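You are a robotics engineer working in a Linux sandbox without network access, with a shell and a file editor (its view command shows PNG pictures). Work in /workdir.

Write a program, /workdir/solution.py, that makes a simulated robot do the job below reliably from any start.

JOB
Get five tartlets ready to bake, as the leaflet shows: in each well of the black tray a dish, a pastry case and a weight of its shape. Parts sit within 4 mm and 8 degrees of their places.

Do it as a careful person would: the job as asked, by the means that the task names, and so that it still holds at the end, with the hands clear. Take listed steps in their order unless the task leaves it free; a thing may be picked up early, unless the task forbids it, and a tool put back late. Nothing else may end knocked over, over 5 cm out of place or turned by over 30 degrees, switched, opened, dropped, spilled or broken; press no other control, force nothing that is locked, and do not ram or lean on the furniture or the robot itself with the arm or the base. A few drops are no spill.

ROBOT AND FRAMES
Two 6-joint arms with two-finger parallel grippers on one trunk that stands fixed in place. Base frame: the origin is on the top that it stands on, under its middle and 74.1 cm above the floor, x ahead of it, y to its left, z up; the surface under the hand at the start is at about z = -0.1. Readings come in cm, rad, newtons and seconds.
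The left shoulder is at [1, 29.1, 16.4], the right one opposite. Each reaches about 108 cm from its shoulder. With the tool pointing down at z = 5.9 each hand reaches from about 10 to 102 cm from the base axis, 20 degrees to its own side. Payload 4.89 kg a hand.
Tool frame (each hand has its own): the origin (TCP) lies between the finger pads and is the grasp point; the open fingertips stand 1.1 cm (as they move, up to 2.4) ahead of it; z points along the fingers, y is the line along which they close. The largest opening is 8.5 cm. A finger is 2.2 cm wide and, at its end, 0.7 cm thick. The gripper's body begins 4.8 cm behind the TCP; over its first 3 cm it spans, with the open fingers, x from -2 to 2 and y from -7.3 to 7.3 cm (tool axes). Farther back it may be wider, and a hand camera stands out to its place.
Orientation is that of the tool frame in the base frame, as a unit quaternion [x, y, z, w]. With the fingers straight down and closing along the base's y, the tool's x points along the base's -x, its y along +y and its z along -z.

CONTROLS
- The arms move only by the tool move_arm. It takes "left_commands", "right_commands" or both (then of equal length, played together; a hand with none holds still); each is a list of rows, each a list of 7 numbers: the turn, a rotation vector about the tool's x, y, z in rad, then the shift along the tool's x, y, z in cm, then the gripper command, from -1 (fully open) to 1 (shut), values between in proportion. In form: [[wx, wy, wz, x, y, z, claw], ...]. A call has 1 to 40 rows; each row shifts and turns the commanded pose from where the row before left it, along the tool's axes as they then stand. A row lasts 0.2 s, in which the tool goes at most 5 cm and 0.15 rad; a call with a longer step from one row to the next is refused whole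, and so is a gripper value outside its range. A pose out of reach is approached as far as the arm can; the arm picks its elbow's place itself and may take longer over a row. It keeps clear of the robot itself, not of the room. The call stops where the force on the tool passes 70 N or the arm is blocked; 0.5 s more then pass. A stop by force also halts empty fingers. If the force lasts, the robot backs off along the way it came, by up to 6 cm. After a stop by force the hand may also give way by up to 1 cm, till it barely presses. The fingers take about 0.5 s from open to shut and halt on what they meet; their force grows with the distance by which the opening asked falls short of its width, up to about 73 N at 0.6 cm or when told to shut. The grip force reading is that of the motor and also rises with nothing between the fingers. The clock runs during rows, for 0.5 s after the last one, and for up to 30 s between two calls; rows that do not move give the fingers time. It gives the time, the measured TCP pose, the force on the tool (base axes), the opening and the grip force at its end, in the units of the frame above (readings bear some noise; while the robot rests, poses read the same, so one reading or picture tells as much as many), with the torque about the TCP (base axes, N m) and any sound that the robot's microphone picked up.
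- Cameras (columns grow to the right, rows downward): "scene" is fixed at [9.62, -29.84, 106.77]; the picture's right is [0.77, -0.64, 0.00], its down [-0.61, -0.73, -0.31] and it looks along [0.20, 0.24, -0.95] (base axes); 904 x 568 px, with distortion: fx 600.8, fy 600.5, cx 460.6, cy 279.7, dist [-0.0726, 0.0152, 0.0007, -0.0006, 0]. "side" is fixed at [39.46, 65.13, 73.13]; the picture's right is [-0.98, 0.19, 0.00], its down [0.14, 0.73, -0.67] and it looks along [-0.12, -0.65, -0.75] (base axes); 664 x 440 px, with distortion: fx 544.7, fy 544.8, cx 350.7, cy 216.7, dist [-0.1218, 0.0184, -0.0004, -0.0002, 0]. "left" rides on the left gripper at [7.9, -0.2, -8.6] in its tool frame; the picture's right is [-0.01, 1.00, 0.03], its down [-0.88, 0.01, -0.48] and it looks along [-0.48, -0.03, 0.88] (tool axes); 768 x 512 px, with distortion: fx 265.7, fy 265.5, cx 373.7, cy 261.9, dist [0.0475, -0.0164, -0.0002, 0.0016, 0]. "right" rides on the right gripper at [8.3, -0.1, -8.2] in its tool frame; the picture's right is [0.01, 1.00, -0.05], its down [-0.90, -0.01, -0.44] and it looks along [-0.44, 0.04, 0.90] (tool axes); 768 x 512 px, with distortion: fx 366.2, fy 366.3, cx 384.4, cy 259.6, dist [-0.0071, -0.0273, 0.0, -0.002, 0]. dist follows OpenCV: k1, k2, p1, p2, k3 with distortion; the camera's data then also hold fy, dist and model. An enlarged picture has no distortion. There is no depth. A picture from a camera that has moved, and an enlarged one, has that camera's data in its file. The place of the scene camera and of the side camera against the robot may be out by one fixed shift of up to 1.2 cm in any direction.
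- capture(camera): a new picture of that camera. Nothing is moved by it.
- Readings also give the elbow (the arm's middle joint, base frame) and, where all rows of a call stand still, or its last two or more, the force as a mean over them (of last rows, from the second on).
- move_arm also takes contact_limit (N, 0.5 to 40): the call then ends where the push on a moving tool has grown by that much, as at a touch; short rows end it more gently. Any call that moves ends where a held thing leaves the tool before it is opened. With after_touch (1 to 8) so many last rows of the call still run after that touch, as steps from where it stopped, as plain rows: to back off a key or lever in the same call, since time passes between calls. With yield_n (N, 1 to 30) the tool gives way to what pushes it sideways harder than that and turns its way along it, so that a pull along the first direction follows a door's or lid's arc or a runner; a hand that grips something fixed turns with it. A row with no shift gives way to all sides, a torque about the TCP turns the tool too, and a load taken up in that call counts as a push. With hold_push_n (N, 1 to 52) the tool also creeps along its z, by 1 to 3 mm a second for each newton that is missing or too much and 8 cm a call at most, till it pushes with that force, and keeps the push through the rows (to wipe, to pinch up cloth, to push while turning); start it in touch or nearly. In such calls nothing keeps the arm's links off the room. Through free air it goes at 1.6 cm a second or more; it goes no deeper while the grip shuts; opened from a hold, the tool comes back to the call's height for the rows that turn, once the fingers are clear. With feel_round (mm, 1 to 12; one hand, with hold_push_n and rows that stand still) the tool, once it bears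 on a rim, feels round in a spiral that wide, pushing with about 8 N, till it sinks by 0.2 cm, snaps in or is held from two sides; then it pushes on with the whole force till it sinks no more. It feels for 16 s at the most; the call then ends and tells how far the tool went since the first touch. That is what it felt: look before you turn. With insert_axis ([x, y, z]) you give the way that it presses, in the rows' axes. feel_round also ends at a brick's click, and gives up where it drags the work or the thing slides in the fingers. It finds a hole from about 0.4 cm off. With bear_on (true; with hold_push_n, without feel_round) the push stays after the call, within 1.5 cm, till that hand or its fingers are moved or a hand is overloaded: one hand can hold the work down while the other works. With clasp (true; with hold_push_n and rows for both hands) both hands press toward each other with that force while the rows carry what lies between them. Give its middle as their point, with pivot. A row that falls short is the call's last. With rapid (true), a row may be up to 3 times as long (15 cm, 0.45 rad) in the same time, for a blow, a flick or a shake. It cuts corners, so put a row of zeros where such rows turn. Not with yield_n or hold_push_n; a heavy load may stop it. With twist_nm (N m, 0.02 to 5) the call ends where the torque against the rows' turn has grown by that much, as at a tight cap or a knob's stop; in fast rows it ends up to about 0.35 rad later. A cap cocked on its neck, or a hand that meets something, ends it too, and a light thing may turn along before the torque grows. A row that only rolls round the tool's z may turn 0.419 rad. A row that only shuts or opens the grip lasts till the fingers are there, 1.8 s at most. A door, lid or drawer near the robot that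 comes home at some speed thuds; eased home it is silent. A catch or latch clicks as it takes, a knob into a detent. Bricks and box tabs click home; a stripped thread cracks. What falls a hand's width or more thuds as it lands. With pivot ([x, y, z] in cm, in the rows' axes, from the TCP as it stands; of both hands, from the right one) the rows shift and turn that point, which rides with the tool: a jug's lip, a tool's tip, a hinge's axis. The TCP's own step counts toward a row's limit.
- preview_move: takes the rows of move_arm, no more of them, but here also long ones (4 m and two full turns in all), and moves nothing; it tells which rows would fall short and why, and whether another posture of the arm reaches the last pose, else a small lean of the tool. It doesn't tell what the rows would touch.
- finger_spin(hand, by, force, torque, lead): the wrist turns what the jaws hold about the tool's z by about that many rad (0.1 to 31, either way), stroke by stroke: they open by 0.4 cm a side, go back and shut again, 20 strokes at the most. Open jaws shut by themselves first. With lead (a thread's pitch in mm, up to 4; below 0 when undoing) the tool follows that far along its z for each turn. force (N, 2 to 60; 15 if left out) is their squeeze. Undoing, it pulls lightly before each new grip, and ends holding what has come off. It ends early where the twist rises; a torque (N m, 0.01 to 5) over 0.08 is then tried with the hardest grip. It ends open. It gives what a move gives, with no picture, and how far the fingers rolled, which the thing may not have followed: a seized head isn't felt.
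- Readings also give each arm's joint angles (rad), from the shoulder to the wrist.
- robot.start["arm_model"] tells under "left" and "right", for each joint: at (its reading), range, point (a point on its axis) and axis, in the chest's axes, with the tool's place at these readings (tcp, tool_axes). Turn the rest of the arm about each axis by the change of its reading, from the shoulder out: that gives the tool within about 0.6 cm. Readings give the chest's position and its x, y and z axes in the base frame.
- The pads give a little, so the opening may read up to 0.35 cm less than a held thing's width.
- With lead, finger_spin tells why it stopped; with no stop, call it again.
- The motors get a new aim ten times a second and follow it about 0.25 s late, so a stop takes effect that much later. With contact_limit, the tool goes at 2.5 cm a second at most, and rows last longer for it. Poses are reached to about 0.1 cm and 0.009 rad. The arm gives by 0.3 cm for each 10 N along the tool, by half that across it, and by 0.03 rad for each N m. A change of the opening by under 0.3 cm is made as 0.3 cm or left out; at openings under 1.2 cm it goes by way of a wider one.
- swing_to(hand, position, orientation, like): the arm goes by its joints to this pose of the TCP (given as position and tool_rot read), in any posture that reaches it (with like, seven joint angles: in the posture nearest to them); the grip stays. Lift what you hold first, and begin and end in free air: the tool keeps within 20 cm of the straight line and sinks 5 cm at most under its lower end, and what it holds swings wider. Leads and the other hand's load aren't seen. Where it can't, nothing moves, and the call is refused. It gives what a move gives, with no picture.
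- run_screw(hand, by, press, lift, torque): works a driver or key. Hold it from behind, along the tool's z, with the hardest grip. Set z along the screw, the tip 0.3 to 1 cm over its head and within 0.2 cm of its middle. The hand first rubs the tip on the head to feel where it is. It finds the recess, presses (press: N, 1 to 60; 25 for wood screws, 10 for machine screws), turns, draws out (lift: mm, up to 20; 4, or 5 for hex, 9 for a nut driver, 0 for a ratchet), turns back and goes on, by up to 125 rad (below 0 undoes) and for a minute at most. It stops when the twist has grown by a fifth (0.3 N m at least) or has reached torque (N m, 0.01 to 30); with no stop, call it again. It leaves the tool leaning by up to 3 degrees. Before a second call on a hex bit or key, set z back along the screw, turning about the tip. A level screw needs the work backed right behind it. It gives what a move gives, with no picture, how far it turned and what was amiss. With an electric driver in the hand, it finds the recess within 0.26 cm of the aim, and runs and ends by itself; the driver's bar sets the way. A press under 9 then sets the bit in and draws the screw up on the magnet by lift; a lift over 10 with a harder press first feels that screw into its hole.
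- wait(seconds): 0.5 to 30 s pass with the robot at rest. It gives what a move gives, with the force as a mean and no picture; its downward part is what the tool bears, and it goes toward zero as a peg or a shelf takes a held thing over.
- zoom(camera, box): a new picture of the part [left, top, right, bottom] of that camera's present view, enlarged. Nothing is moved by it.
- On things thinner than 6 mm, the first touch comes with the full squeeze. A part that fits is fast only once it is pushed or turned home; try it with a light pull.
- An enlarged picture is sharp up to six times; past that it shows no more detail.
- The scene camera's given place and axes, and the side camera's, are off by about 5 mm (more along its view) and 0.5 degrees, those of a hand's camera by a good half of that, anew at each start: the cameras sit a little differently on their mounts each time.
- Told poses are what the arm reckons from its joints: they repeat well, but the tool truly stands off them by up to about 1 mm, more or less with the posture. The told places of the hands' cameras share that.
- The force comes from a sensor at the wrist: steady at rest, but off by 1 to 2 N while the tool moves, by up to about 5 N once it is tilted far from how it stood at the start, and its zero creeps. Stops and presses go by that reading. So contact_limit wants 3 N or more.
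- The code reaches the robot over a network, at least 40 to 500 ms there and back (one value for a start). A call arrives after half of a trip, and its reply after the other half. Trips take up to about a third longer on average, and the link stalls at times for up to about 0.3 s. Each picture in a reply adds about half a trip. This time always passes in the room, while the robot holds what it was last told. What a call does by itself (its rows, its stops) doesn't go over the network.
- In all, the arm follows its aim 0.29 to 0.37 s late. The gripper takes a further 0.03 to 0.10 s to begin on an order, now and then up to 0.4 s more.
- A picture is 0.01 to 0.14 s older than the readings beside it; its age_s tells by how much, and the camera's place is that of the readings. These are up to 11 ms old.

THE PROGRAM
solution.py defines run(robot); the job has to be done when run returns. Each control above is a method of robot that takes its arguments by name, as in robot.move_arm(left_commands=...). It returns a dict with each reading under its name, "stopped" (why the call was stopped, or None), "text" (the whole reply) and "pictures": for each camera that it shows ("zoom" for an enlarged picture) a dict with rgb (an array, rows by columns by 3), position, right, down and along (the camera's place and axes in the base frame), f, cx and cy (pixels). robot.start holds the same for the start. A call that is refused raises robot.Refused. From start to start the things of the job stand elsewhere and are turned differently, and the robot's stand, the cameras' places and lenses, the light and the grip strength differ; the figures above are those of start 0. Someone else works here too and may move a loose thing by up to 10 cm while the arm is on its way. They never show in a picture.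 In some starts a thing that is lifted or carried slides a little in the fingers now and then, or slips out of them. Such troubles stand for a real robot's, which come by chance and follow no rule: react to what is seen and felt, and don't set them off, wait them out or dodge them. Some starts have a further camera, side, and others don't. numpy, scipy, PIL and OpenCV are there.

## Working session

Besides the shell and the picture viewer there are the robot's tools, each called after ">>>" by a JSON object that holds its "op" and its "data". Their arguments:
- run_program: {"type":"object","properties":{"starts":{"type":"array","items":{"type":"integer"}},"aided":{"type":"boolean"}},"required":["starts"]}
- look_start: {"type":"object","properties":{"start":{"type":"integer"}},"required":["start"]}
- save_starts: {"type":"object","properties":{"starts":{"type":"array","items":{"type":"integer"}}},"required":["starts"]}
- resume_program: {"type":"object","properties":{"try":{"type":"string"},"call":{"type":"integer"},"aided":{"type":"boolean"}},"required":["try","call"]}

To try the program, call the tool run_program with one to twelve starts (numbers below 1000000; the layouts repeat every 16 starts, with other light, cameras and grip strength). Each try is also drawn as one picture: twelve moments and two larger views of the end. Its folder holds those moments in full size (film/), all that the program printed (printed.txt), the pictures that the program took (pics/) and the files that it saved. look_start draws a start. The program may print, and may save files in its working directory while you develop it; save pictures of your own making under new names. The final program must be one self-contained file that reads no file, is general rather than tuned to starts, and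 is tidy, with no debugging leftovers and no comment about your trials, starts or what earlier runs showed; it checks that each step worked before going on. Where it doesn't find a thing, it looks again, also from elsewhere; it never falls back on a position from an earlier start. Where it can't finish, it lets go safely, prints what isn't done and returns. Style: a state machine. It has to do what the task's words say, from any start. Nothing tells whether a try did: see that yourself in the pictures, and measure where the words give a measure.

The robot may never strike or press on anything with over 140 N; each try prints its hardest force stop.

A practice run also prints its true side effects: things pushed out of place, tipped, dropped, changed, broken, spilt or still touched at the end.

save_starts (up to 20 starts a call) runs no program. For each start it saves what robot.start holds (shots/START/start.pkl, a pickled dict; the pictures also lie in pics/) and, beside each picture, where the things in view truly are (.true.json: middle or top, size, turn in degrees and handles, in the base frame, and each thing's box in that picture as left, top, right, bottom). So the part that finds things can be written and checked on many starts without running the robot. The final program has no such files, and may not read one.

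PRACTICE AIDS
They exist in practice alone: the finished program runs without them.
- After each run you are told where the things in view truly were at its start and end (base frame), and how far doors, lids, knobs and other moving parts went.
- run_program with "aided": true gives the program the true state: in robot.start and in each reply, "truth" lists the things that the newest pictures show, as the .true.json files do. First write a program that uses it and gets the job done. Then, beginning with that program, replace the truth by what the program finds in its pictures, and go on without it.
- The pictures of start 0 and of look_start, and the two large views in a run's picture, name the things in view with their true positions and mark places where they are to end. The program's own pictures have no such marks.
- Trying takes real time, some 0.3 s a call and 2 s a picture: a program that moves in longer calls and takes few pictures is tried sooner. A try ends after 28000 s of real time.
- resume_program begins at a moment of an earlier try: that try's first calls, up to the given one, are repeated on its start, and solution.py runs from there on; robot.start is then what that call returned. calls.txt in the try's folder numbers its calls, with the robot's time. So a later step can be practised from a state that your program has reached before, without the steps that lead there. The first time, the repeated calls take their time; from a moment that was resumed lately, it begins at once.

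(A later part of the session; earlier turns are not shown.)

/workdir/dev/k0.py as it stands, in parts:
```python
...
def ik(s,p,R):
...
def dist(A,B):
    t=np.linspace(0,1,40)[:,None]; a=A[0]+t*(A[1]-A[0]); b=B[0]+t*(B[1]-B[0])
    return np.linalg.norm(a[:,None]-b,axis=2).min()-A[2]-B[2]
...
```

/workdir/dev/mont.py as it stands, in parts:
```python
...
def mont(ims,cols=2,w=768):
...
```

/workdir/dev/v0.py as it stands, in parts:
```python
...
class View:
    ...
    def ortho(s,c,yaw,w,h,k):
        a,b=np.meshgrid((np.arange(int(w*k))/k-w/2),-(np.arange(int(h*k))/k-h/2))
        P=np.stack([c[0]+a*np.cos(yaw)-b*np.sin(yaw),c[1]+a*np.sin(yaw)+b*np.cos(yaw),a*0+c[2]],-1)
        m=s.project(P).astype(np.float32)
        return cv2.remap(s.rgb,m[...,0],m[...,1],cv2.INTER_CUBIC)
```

>>> {"op": "run_program", "data": {"starts": [0,4], "aided": true}}

```text
start 0: the program ran to its end; ended at 939 s after 2226 calls; force stops 0; side effects: none; picture: runs/005_start0/film.png
truly, at the start (base frame, cm): tartlet tray middle [26.7, -12.9, 0.5], turned -86.0 degrees; round tartlet dish middle [37.0, 16.3, 1.9], turned 141.0 degrees; round pastry case middle [38.0, -42.7, 2.1], turned -34.0 degrees; round pastry weight middle [43.1, 2.1, 2.8], turned -159.0 degrees; round tartlet dish middle [23.2, 32.1, 1.9], turned 16.0 degrees; round pastry case middle [34.0, -51.2, 2.1], turned -79.0 degrees; round pastry weight middle [42.3, -8.7, 2.8], turned 99.0 degrees; round tartlet dish middle [28.2, 7.4, 1.9], turned -28.0 degrees; round pastry case middle [19.7, -35.9, 1.1], turned -172.0 degrees; round pastry weight middle [42.3, -3.2, 2.8], turned 69.0 degrees; square tartlet dish middle [31.5, 32.1, 1.9], turned 64.0 degrees; square pastry case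 middle [27.7, -44.6, 2.1], turned 30.0 degrees; square pastry weight middle [44.3, -23.1, 2.8], turned 172.0 degrees; square tartlet dish middle [13.3, 29.9, 0.9], turned -142.0 degrees; square pastry case middle [19.0, -44.6, 1.1], turned 97.0 degrees; square pastry weight middle [43.3, -17.5, 2.8], turned 154.0 degrees
truly, at the end (base frame, cm): tartlet tray middle [26.7, -12.9, 0.5], turned -86.0 degrees; round tartlet dish middle [37.0, 16.3, 1.9], turned 141.0 degrees; round pastry case middle [38.0, -42.7, 2.1], turned -34.0 degrees; round pastry weight middle [43.1, 2.1, 2.8], turned -159.0 degrees; round tartlet dish middle [23.2, 32.1, 1.9], turned 16.0 degrees; round pastry case middle [34.0, -51.2, 2.1], turned -79.0 degrees; round pastry weight middle [42.3, -8.7, 2.8], turned 99.0 degrees; round tartlet dish middle [28.2, 7.4, 1.9], turned -28.0 degrees; round pastry case middle [19.7, -35.9, 1.1], turned -172.0 degrees; round pastry weight middle [42.3, -3.2, 2.8], turned 69.0 degrees; square tartlet dish middle [31.5, 32.1, 1.9], turned 64.0 degrees; square pastry case middle [27.7, -44.6, 2.1], turned 30.0 degrees; square pastry weight middle [44.3, -23.1, 2.8], turned 172.0 degrees; square tartlet dish middle [13.3, 29.9, 0.9], turned -142.0 degrees; square pastry case middle [19.0, -44.6, 1.1], turned 97.0 degrees; square pastry weight middle [43.3, -17.5, 2.8], turned 154.0 degrees
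go right [ 32 -30  45] [31.95, -30.05, 45.03] [0.8, 0.6, -1.1] 8.53 6.0 None
go right [ 17 -22  55] [17.1, -22.11, 55.03] [0.0, -0.2, -0.6] 8.53 8.1 None
go right [  2 -21  55] [2.06, -20.97, 55.17] [0.4, -0.1, -0.3] 8.53 10.1 None
[1.068, -0.548, 0.0, 1.368, 0.819, 1.562, -0.037]
grip 6.5 6.53 0.0 [-0.7, 0.5, 0.0] [42.0, 20.02, 16.05]
go right [ 17 -22  55] [16.94, -22.0, 55.07] [0.0, 0.3, -0.3] 8.53 467.8 None
go right [ 32 -30  45] [32.12, -29.95, 45.09] [0.5, 0.6, -0.5] 8.53 469.9 None
go right [ 45 -38  32] [44.94, -38.06, 32.04] [-0.1, 0.6, -0.4] 8.53 472.1 None
go left [32 30 45] [32.0, 29.97, 45.05] [-0.2, 0.2, -0.3] 6.53 474.4 None
go left [17 22 55] [17.14, 22.02, 55.17] [-0.3, 0.1, -0.4] 6.53 476.4 None
go left [ 2 21 55] [2.03, 20.98, 55.1] [-0.5, 0.2, -0.4] 6.53 478.4 None
[1.08, -0.55, 0.0, 1.374, 0.829, 1.569, -0.017]
grip 6.5 6.53 0.1 [-0.4, 0.0, -0.5] [41.85, -19.94, 16.05]
go left [17 22 55] [17.01, 21.95, 54.95] [-0.4, 0.0, 0.0] 6.53 934.6 None
go left [32 30 45] [32.08, 29.98, 45.01] [-0.2, 0.2, -0.2] 6.53 936.6 None
go left [45 38 32] [45.07, 37.98, 32.12] [-0.5, 0.0, 0.0] 6.53 938.8 None

start 4: the program ran to its end; ended at 284 s after 2226 calls; force stops 0; side effects: none; picture: runs/005_start4/film.png
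truly, at the start (base frame, cm): tartlet tray middle [25.2, 3.2, -0.3], turned -94.0 degrees; round tartlet dish middle [28.4, -17.3, 1.1], turned 15.0 degrees; round pastry case middle [33.8, 24.7, 1.3], turned 152.0 degrees; round pastry weight middle [40.7, 16.3, 2.0], turned -137.0 degrees; round tartlet dish middle [23.8, 48.8, 0.7], turned 48.0 degrees; round pastry case middle [34.5, 43.6, 1.3], turned 42.0 degrees; round pastry weight middle [38.7, 1.8, 2.0], turned 42.0 degrees; round tartlet dish middle [15.9, 27.3, 0.1], turned 125.0 degrees; round pastry case middle [18.6, -9.4, 1.4], turned -137.0 degrees; round pastry weight middle [39.6, -10.4, 2.0], turned -125.0 degrees; square tartlet dish middle [34.6, -35.1, 1.1], turned -159.0 degrees; square pastry case middle [20.7, -32.1, 1.3], turned 133.0 degrees; square pastry weight middle [40.2, 7.6, 2.0], turned 56.0 degrees; square tartlet dish middle [16.6, 38.3, 0.1], turned -84.0 degrees; square pastry case middle [10.7, -26.1, 0.3], turned 7.0 degrees; square pastry weight middle [37.6, -2.8, 2.0], turned -88.0 degrees
truly, at the end (base frame, cm): tartlet tray middle [25.2, 3.2, -0.3], turned -94.0 degrees; round tartlet dish middle [28.4, -17.3, 1.1], turned 15.0 degrees; round pastry case middle [33.8, 24.7, 1.3], turned 152.0 degrees; round pastry weight middle [40.7, 16.3, 2.0], turned -137.0 degrees; round tartlet dish middle [23.8, 48.8, 0.7], turned 48.0 degrees; round pastry case middle [34.5, 43.6, 1.3], turned 42.0 degrees; round pastry weight middle [38.7, 1.8, 2.0], turned 42.0 degrees; round tartlet dish middle [15.9, 27.3, 0.1], turned 125.0 degrees; round pastry case middle [18.6, -9.4, 1.4], turned -137.0 degrees; round pastry weight middle [39.6, -10.4, 2.0], turned -125.0 degrees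; square tartlet dish middle [34.6, -35.1, 1.1], turned -159.0 degrees; square pastry case middle [20.7, -32.1, 1.3], turned 133.0 degrees; square pastry weight middle [40.2, 7.6, 2.0], turned 56.0 degrees; square tartlet dish middle [16.6, 38.3, 0.1], turned -84.0 degrees; square pastry case middle [10.7, -26.1, 0.3], turned 7.0 degrees; square pastry weight middle [37.6, -2.8, 2.0], turned -88.0 degrees
go right [ 32 -30  45] [32.02, -29.94, 44.95] [0.4, -0.5, -0.3] 8.51 5.3 None
go right [ 17 -22  55] [17.03, -22.05, 55.05] [0.2, 0.2, -0.7] 8.51 7.0 None
go right [  2 -21  55] [2.01, -20.97, 55.0] [-0.3, -0.2, -0.1] 8.51 8.9 None
[1.087, -0.545, 0.0, 1.374, 0.826, 1.573, -0.016]
grip 6.5 6.51 0.0 [-0.2, 0.6, 0.2] [42.03, 20.04, 15.96]
go right [ 17 -22  55] [17.04, -21.98, 54.99] [-0.1, -0.8, -0.4] 8.51 141.0 None
go right [ 32 -30  45] [32.09, -30.07, 45.08] [-0.7, -0.3, -0.3] 8.51 142.7 None
go right [ 45 -38  32] [45.04, -37.92, 32.0] [-0.5, 0.2, 0.1] 8.51 144.6 None
go left [32 30 45] [31.97, 30.05, 44.98] [0.0, 0.1, -0.4] 6.51 146.5 None
go left [17 22 55] [17.0, 22.06, 55.07] [0.1, -0.2, -0.1] 6.51 148.2 None
go left [ 2 21 55] [2.01, 21.07, 55.06] [0.3, -0.2, -0.1] 6.51 149.9 None
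[1.072, -0.552, 0.0, 1.375, 0.824, 1.566, -0.031]
grip 6.5 6.51 0.1 [-1.0, 0.0, -0.9] [42.0, -19.99, 16.03]
go left [17 22 55] [16.99, 22.01, 55.08] [0.2, -0.4, -0.4] 6.51 280.6 None
go left [32 30 45] [31.99, 30.0, 45.02] [0.0, -1.0, 0.0] 6.51 282.3 None
go left [45 38 32] [45.01, 38.12, 32.01] [0.2, -0.4, -0.2] 6.51 284.2 None
```

```bash
cd /workdir && cat > dev/k2.py <<'E'
from k0 import *
import pickle,re,collections
from scipy.optimize import least_squares
np.set_printoptions(precision=1,suppress=True,linewidth=200)
S=[];cnt=collections.Counter()
for st in (0,4):
  for o in pickle.load(open(f'/workdir/runs/005_start{st}/reach.pkl','rb')):
    g=re.search(r'\(row (\d): (.*?); short by ([\d.]+) cm and ([\d.]+)',o['t'])
    cnt[(o['tag'],g and g[1],g and g[2][-18:])]+=1
    if not g or g[1]!='2' or 'meet' not in g[2]: continue
    m,p=o['m'],o['p']; x=p+(m-p)/np.linalg.norm(m-p)*float(g[3]); s=1 if o['h']=='right' else -1
    R=Rot.from_quat(o['q']).as_matrix(); Q,C=ik(s,x,R)
    _,Co=ik(-s,np.array(o['other'][0]),Rot.from_quat(o['other'][1]).as_matrix())
    if np.isnan(Q).any(): continue
    S.append(dict(o,st=st,x=x,R=R,s=s,Q=Q,C=C,Co=Co,why='other' if 'other' in g[2] else 'body'))
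pickle.dump(S,open('S.pkl','wb'))
for k,v in sorted(cnt.items(),key=str): print(k,v)
G=collections.defaultdict(list)
for o in S:
    C=o['C'];Co=o['Co']
    H=('w1','w2','w3','grip','fing','tip','cam')
    D={(a,b):dist(C[a],C[b]) for a in ('base','sh','up') for b in H}
    D.update({('O'+a,b):dist(Co[a],C[b]) for a in ('base','sh','up') for b in H})
    D.update({('fore',b):dist(C['fore'],C[b]) for b in ('cam',)})
    pole=(np.array([-8,0,13.]),np.array([-8,0,100.]),2); br=(np.array([-8,0,12.]),np.array([5,0,12.]),3); ft=(np.array([0,0,0.]),np.array([0,0,10.]),5)
    for n,ob in (('pole',pole),('br',br),('ft',ft)): D.update({(n,b):dist(ob,C[b]) for b in H+('up','fore')})
    k=min(D,key=D.get); G[(o['tag'],o['why'],k)].append(D[k])
    if D[k]>7 and np.random.rand()<0.1: print(o['st'],o['tag'],o['why'],k,round(D[k],1),o['x'],C['up'][1],o['Q'])
for k,v in sorted(G.items()): print(k,len(v),np.percentile(v,[0,10,50,90,100]))
E
cd dev; python3 k2.py 2>/dev/null
```

```text
('far', '1', "t the robot's body") 4
('far', '1', 'e arm is stretched') 4
('far', '1', 's at the shoulder)') 87
('far', '2', "t the robot's body") 674
('far', '2', 'e arm is stretched') 2
('far', '2', 'meet the other arm') 590
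('far', '2', 's at the shoulder)') 33
('far', None, None) 206
('mid', '2', "t the robot's body") 559
('mid', '2', 'meet the other arm') 4
('mid', '2', 's at the shoulder)') 39
('mid', None, None) 198
('own', '1', "t the robot's body") 195
('own', '1', 's at the shoulder)') 77
('own', '2', "t the robot's body") 1661
('own', '2', 's at the shoulder)') 67
4 far body ('pole', 'up') 7.7 [ 25.9 -33.6   4. ] [ 7.3  1.4 28.3] [ 1.2  1.3  0.3  1.1  1.4 -0.3]
4 far body ('pole', 'up') 7.2 [ 24.7 -29.3   9. ] [ 6.1  2.7 32. ] [1.2 1.2 0.4 0.9 1.3 2.8]
('far', 'body', ('Obase', 'cam')) 84 [1.  1.7 2.8 4.5 6.1]
('far', 'body', ('Obase', 'fing')) 318 [1.7 2.4 3.7 4.6 7.1]
('far', 'body', ('Obase', 'grip')) 21 [2.6 2.9 4.3 5.6 7. ]
('far', 'body', ('Obase', 'tip')) 77 [2.2 3.1 4.3 5.  6.5]
('far', 'body', ('Obase', 'w2')) 32 [1.1 1.6 3.  5.8 6.5]
('far', 'body', ('Obase', 'w3')) 54 [1.1 1.8 3.2 5.1 6. ]
('far', 'body', ('Osh', 'cam')) 6 [2.2 2.8 4.1 4.7 4.7]
('far', 'body', ('Osh', 'fing')) 2 [3.3 3.5 4.2 5.  5.1]
('far', 'body', ('Osh', 'w2')) 1 [1.9 1.9 1.9 1.9 1.9]
('far', 'body', ('Osh', 'w3')) 2 [2.4 2.5 3.1 3.6 3.7]
('far', 'body', ('br', 'up')) 5 [3.8 4.  5.2 6.9 7.5]
('far', 'body', ('br', 'w2')) 15 [-4.4 -2.5  0.3  3.6  5.4]
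('far', 'body', ('fore', 'cam')) 6 [5.2 5.3 5.9 6.8 7.2]
('far', 'body', ('ft', 'w2')) 6 [-0.8 -0.2  3.4  4.3  4.7]
('far', 'body', ('pole', 'up')) 39 [4.7 5.8 6.9 7.4 7.7]
('far', 'body', ('pole', 'w2')) 6 [3.2 3.3 3.7 4.  4.1]
('far', 'other', ('Obase', 'cam')) 209 [-0.9  0.4  1.5  2.1  2.9]
('far', 'other', ('Obase', 'fing')) 125 [0.8 1.4 2.1 2.8 3.4]
('far', 'other', ('Obase', 'grip')) 83 [1.  1.8 3.1 3.5 3.7]
('far', 'other', ('Obase', 'tip')) 20 [2.1 2.2 2.7 2.8 2.9]
('far', 'other', ('Obase', 'w2')) 42 [0.4 0.5 1.2 1.6 1.8]
('far', 'other', ('Obase', 'w3')) 62 [0.8 1.  1.9 2.9 3.6]
('far', 'other', ('Osh', 'cam')) 14 [1.4 1.7 2.6 3.4 3.5]
('far', 'other', ('Osh', 'fing')) 14 [1.1 1.3 2.2 2.8 3.5]
('far', 'other', ('Osh', 'grip')) 6 [2.4 2.5 3.  3.4 3.6]
('far', 'other', ('Osh', 'tip')) 1 [2.3 2.3 2.3 2.3 2.3]
('far', 'other', ('Osh', 'w2')) 6 [1.1 1.1 1.3 1.8 1.9]
('far', 'other', ('Osh', 'w3')) 8 [1.5 1.6 2.1 2.3 2.4]
('mid', 'body', ('base', 'w1')) 4 [3.8 3.8 3.8 3.9 3.9]
('mid', 'body', ('br', 'cam')) 52 [-4.5 -4.1 -2.8  0.4  2.7]
('mid', 'body', ('br', 'fing')) 84 [-3.9 -3.6 -2.4  0.2  2.3]
('mid', 'body', ('br', 'grip')) 113 [-5.2 -4.  -2.3 -0.2  3.5]
('mid', 'body', ('br', 'tip')) 27 [-2.2 -2.2 -2.  -0.5  0.7]
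('mid', 'body', ('br', 'w2')) 7 [1.4 2.  3.3 3.8 4.1]
('mid', 'body', ('ft', 'cam')) 56 [-3.9 -3.1 -1.5  1.8  3.5]
('mid', 'body', ('ft', 'fing')) 104 [-2.4 -1.9 -0.5  1.8  3.7]
('mid', 'body', ('ft', 'grip')) 12 [-1.2 -0.9 -0.1  1.8  3.7]
('mid', 'body', ('ft', 'tip')) 39 [-1.4 -1.1  0.4  2.6  3.8]
('mid', 'body', ('pole', 'cam')) 7 [0.4 1.  1.4 2.9 2.9]
('mid', 'body', ('pole', 'fing')) 9 [2.5 2.7 3.2 3.9 3.9]
('mid', 'body', ('pole', 'w2')) 35 [-1.5 -1.3  1.5  3.3  4.9]
('mid', 'body', ('pole', 'w3')) 8 [-0.8 -0.7  0.2  2.   2.2]
('mid', 'body', ('up', 'w2')) 2 [3.6 3.6 3.7 3.8 3.8]
('mid', 'other', ('Osh', 'cam')) 1 [9.3 9.3 9.3 9.3 9.3]
('mid', 'other', ('pole', 'w2')) 3 [ 5.3  5.9  8.5 10.3 10.7]
('own', 'body', ('base', 'cam')) 7 [2.3 2.9 3.5 4.7 5. ]
('own', 'body', ('base', 'fing')) 13 [2.  2.2 3.5 5.1 5.4]
('own', 'body', ('base', 'tip')) 73 [2.6 3.5 4.6 5.3 5.6]
('own', 'body', ('base', 'w1')) 571 [3.2 3.6 3.8 4.  5.1]
('own', 'body', ('fore', 'cam')) 18 [3.1 3.1 4.1 4.8 5.3]
('own', 'body', ('pole', 'up')) 11 [2.6 3.2 3.4 3.8 4. ]
('own', 'body', ('sh', 'cam')) 359 [-0.7  0.6  1.6  2.9  4.8]
('own', 'body', ('sh', 'fing')) 207 [0.9 1.8 2.9 3.6 4. ]
('own', 'body', ('sh', 'grip')) 45 [2.9 3.3 3.8 4.4 4.6]
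('own', 'body', ('sh', 'tip')) 47 [1.9 2.2 3.  3.5 3.6]
('own', 'body', ('sh', 'w2')) 29 [3.8 4.  4.1 4.3 4.5]
('own', 'body', ('up', 'w2')) 281 [3.4 3.6 3.8 4.2 4.5]
```

```bash
cd /workdir/dev && cat > k3.py <<'E'
import numpy as np,pickle
from scipy.optimize import least_squares
np.set_printoptions(precision=1,suppress=True,linewidth=200)
S=[o for o in pickle.load(open('S.pkl','rb'))]
def seg(P,A,B):
    d=B-A; t=np.clip(((P-A[:,None])*d[:,None]).sum(-1)/(d*d).sum(-1)[:,None],0,1)
    return np.linalg.norm(P-A[:,None]-t[...,None]*d[:,None],axis=-1)
def pack(S,key):
    g=lambda f:np.array([f(o) for o in S])
    return dict(x=g(lambda o:o['x']),R=g(lambda o:o['R']),B=g(lambda o:o[key]['base'][1]-[0,0,18.4]),n=g(lambda o:(o[key]['sh'][1]-o[key]['sh'][0])/12),u0=g(lambda o:o[key]['up'][0]),u1=g(lambda o:o[key]['up'][1]),
      w=g(lambda o:[o['C']['fore'][1],o['C']['w1'][1]*15/14-o['C']['w1'][0]/14*1.0]),cl=g(lambda o:o['cl']),wd=g(lambda o:o['w']),st=g(lambda o:o['st']),s=g(lambda o:o['s']))
own=pack([o for o in S if o['tag']=='own'],'C')
far=pack([o for o in S if o['tag']=='far' and abs(o['x'][1])>22 and o['Q'][2]>0.7],'Co')
P0=dict(ty=4,tz=0,tr=1.5,ky=5,kz=-5,kr=2,bz=-10,br=4,cx=8,cz=-8.5,cr=2,w3=4,w2=4,wa=4,wb=4,z0=10,z1=18,rb=9,fz=4,fr=10,n0=3,n1=15,rs=9,ru=8.8,other=1)
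K=list(P0)
def model(v,D,isfar):
    p=dict(zip(K,v))
    L=np.array([[0,p['ty'],p['tz']],[0,-p['ty'],p['tz']],[0,p['ky'],p['kz']],[0,-p['ky'],p['kz']],[0,0,p['bz']],[p['cx'],0,p['cz']],[0,0,-17],[0,0,-24.2]])
    r=np.array([p['tr'],p['tr'],p['kr'],p['kr'],p['br'],p['cr'],p['w3'],p['w2'],p['wa'],p['wb']])
    P=np.concatenate([D['x'][:,None]+np.einsum('nij,kj->nki',D['R'],L),D['w']],1)
    Z=np.array([0,0,1.]);B=D['B'];o=p['other']*isfar
    d=np.stack([seg(P,B+p['z0']*Z,B+p['z1']*Z)-p['rb']+o,seg(P,B-Z,B+p['fz']*Z)-p['fr'],seg(P,B+16.4*Z+p['n0']*D['n'],B+16.4*Z+p['n1']*D['n'])-p['rs']+o,seg(P,D['u0'],D['u1'])-p['ru']+o],1)-r
    return d.reshape(len(d),-1)
v0=np.array(list(P0.values()),float)
f=lambda v:np.r_[model(v,own,0).min(1),model(v,far,1).min(1),(v-v0)*0.3]
v=least_squares(f,v0,loss='soft_l1',f_scale=0.3).x
print({k:round(float(x),1) for k,x in zip(K,v)})
for D,i in ((own,0),(far,1)):
    M=model(v,D,i);e=M.min(1);a=M.argmin(1)
    print(np.percentile(e,[1,5,25,50,75,95,99]))
    for k in np.unique(a): print('  ',['base','foot','sh','up'][k//10],['t','t','k','k','b','c','w3','w2','wa','wb'][k%10],(a==k).sum(),np.percentile(e[a==k],[5,50,95]))
    m=a%10<4
    for key in ('cl','wd','st','s'): print(key,[(u,round(np.median(e[m&(D[key].round(0)==u)]),2)) for u in np.unique(D[key].round(0))])
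E
python3 k3.py 2>&1 | sed 's/np.float64//g;s/np.int64//g'
```

```text
{'ty': 3.9, 'tz': 0.4, 'tr': 0.7, 'ky': 4.9, 'kz': -5.2, 'kr': 1.8, 'bz': -10.6, 'br': 4.9, 'cx': 7.9, 'cz': -10.5, 'cr': 1.2, 'w3': 3.7, 'w2': 3.9, 'wa': 6.0, 'wb': 4.3, 'z0': 9.8, 'z1': 17.3, 'rb': 8.5, 'fz': 4.4, 'fr': 10.5, 'n0': 3.0, 'n1': 14.6, 'rs': 8.2, 'ru': 9.5, 'other': 0.0}
[-1.  -0.5 -0.1 -0.   0.1  0.5  1. ]
   base t 3 [0.  0.1 0.7]
   base t 1 [1. 1. 1.]
   base k 4 [-0.1  0.3  0.6]
   base k 3 [-0.2 -0.   0.8]
   base wa 747 [-0.2 -0.   0.2]
   foot t 77 [-0.9 -0.1  0.9]
   foot t 90 [-1.  -0.   0.8]
   foot wa 1 [0.3 0.3 0.3]
   sh t 6 [-0.2  0.1  0.3]
   sh t 4 [-0.1  0.2  0.4]
   sh k 17 [-0.6  0.2  2.5]
   sh k 13 [-0.9  0.   0.5]
   sh c 31 [-1.1 -0.4  0.3]
   up t 17 [-0.4  0.1  0.4]
   up t 24 [-0.4  0.   0.3]
   up k 80 [-0.5  0.1  0.6]
   up k 98 [-0.6  0.   0.6]
   up b 79 [-0.7  0.   0.4]
   up c 193 [-0.5 -0.   0.4]
   up wb 173 [-0.3 -0.   0.3]
cl [((-1), (0.02)), ((0), (0.02))]
wd [((7.0), (-0.14)), ((9.0), (0.23))]
st [((0), (0.02)), ((4), (0.0))]
s [((-1), (0.11)), ((1), (-0.03))]
[-1.2 -0.9 -0.4 -0.   0.4  1.4  4.5]
   base t 13 [-0.1  0.3  0.6]
   base t 11 [-0.2  0.2  0.5]
   base k 55 [-1.  -0.3  0.4]
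   base k 52 [-0.8 -0.2  0.3]
   base b 127 [-0.9  0.   1.7]
   base c 184 [-0.7  0.1  0.8]
   base w3 46 [-0.8 -0.   2.4]
   base w2 64 [-0.9  0.1  3.9]
   base wb 2 [4.4 4.4 4.5]
   foot t 142 [-0.9 -0.   0.9]
   foot t 110 [-1.1 -0.1  2.9]
   foot k 131 [-0.8  0.   1. ]
   foot k 108 [-0.7  0.1  0.8]
   foot b 2 [-0.1  0.   0.1]
   foot c 35 [-1.4 -0.1  1.8]
   sh t 1 [0.2 0.2 0.2]
   sh k 8 [-0.3  0.1  0.4]
   sh k 3 [-0.8 -0.7 -0. ]
   sh b 6 [-0.2  0.   0.5]
   sh c 4 [0.5 2.6 4.9]
   sh w3 2 [0.4 0.4 0.5]
   sh w2 4 [-0.3  0.2  0.4]
   up k 4 [-0.1  0.7  1.8]
   up k 3 [0.1 2.2 3. ]
   up b 2 [-0.6 -0.5 -0.4]
   up c 7 [-0.4 -0.   0.3]
   up w3 1 [-0.3 -0.3 -0.3]
   up w2 6 [-1.1 -1.  -0.8]
cl [((-0.0), (-0.04))]
wd [((7.0), (-0.04))]
st [((0), (-0.01)), ((4), (-0.07))]
s [((-1), (-0.01)), ((1), (-0.09))]
```

```bash
cd /workdir/dev && cat >> k3.py <<'E'
print('------')
import collections
for D,i in ((own,0),(far,1)):
    M=model(v,D,i);a=M.argmin(1)
    G=collections.defaultdict(list)
    for j in np.where((a==10)|(a==11))[0]:
        sg=1 if a[j]==10 else -1
        pts=[D['x'][j]+D['R'][j]@[xx,sg*(D['wd'][j]/2+0.4),zz]-D['B'][j] for xx in (0,) for zz in (0.3,)]
        q=pts[0]; az=abs(np.degrees(np.arctan2(q[1],q[0])))
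        G[(int(az//15)*15,int(q[2]//3)*3)].append(np.hypot(*q[:2]))
    for k in sorted(G): print(i,k,len(G[k]),np.percentile(G[k],[10,50,90]))
E
python3 k3.py 2>&1 | sed -n '/------/,$p'
```

```text
------
0 (0, 0) 17 [10.6 11.1 11.6]
0 (0, 3) 15 [11.1 11.5 11.8]
0 (0, 6) 3 [10.3 10.4 10.8]
0 (15, 0) 17 [10.2 10.7 11.4]
0 (15, 3) 18 [10.7 11.1 11.7]
0 (15, 6) 4 [ 9.7 10.3 10.6]
0 (30, 0) 10 [10.5 11.  11.4]
0 (30, 3) 16 [10.9 11.2 12. ]
0 (30, 6) 3 [ 9.5  9.5 10.2]
0 (45, 0) 8 [10.8 11.5 11.7]
0 (45, 3) 17 [11.4 11.8 12.2]
0 (45, 6) 2 [10.3 10.6 10.9]
0 (60, 0) 8 [10.4 10.9 11.5]
0 (60, 3) 12 [11.3 11.6 12.2]
0 (60, 6) 3 [10.2 10.4 10.7]
0 (75, 0) 6 [ 9.7 10.6 10.8]
0 (75, 3) 4 [10.6 11.  11.4]
0 (75, 6) 1 [10.3 10.3 10.3]
0 (90, 0) 2 [10.1 10.2 10.3]
0 (90, 3) 1 [11.4 11.4 11.4]
1 (0, 0) 11 [10.6 10.8 11.2]
1 (0, 3) 19 [10.9 11.4 11.9]
1 (0, 6) 16 [10.  10.3 10.7]
1 (15, 0) 13 [10.  10.9 11.4]
1 (15, 3) 23 [10.4 10.8 11.5]
1 (15, 6) 11 [ 9.4  9.7 10.3]
1 (30, 0) 23 [10.3 10.9 11.8]
1 (30, 3) 36 [11.  11.3 11.9]
1 (30, 6) 14 [10.3 10.7 11. ]
1 (45, 0) 18 [11.  11.4 11.6]
1 (45, 3) 24 [11.6 11.8 12.2]
1 (45, 6) 6 [10.9 11.1 11.4]
1 (60, 0) 11 [10.7 11.2 11.7]
1 (60, 3) 10 [11.3 11.6 17.2]
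1 (60, 6) 3 [10.6 10.7 15.2]
1 (75, 0) 4 [11.2 12.3 14.4]
1 (75, 3) 4 [10.8 13.4 16. ]
1 (90, 0) 4 [13.2 17.6 19.2]
1 (90, 3) 1 [11.9 11.9 11.9]
1 (90, 6) 1 [11. 11. 11.]
```

```bash
cd /workdir/dev && python3 -c "
from v0 import *; from mont import mont
import pickle
L=pickle.load(open('../runs/003_start16/log.pkl','rb'))
L0=pickle.load(open('../runs/002_start0/log.pkl','rb'))
ims=[]
def o(p,c,yaw,w=8):
    v=View(p); k=512//w; im=v.ortho(c,np.radians(yaw),w,w,k).copy()
    for i in range(w+1):
        for j in range(w+1): cv2.circle(im,(i*k,j*k),2,(255,0,0) if (i==w//2 or j==w//2) else (0,200,0),-1)
    print(v.pos-c); ims.append(im[...,::-1])
o(L[1]['pic'],[37,16.3,2.9],0)
o(L[6]['pic'],[31.5,32.1,2.9],64)
o(L0[8]['pictures']['zoom'],[27.7,-44.6,3.3],30)
o(L[11]['pic'],[38,-42.7,3.3],0)
o(L[17]['pic'],[44.3,-23.1,1.3],172)
o(L[17]['pic'],[42.3,-8.7,1.3],0)
cv2.imwrite('a.png',mont(ims,3,512))
cv2.imwrite('b.png',mont([L[i]['pic']['rgb'][...,::-1] for i in (16,21)],2,768))
"
```

```text
[-7.45 -0.2   9.07]
[-6.86  3.06  9.09]
[-3.    1.52 14.9 ]
[-7.86 -0.64  9.49]
[-8.36  8.47 16.94]
[-6.36 -5.93 16.94]
```

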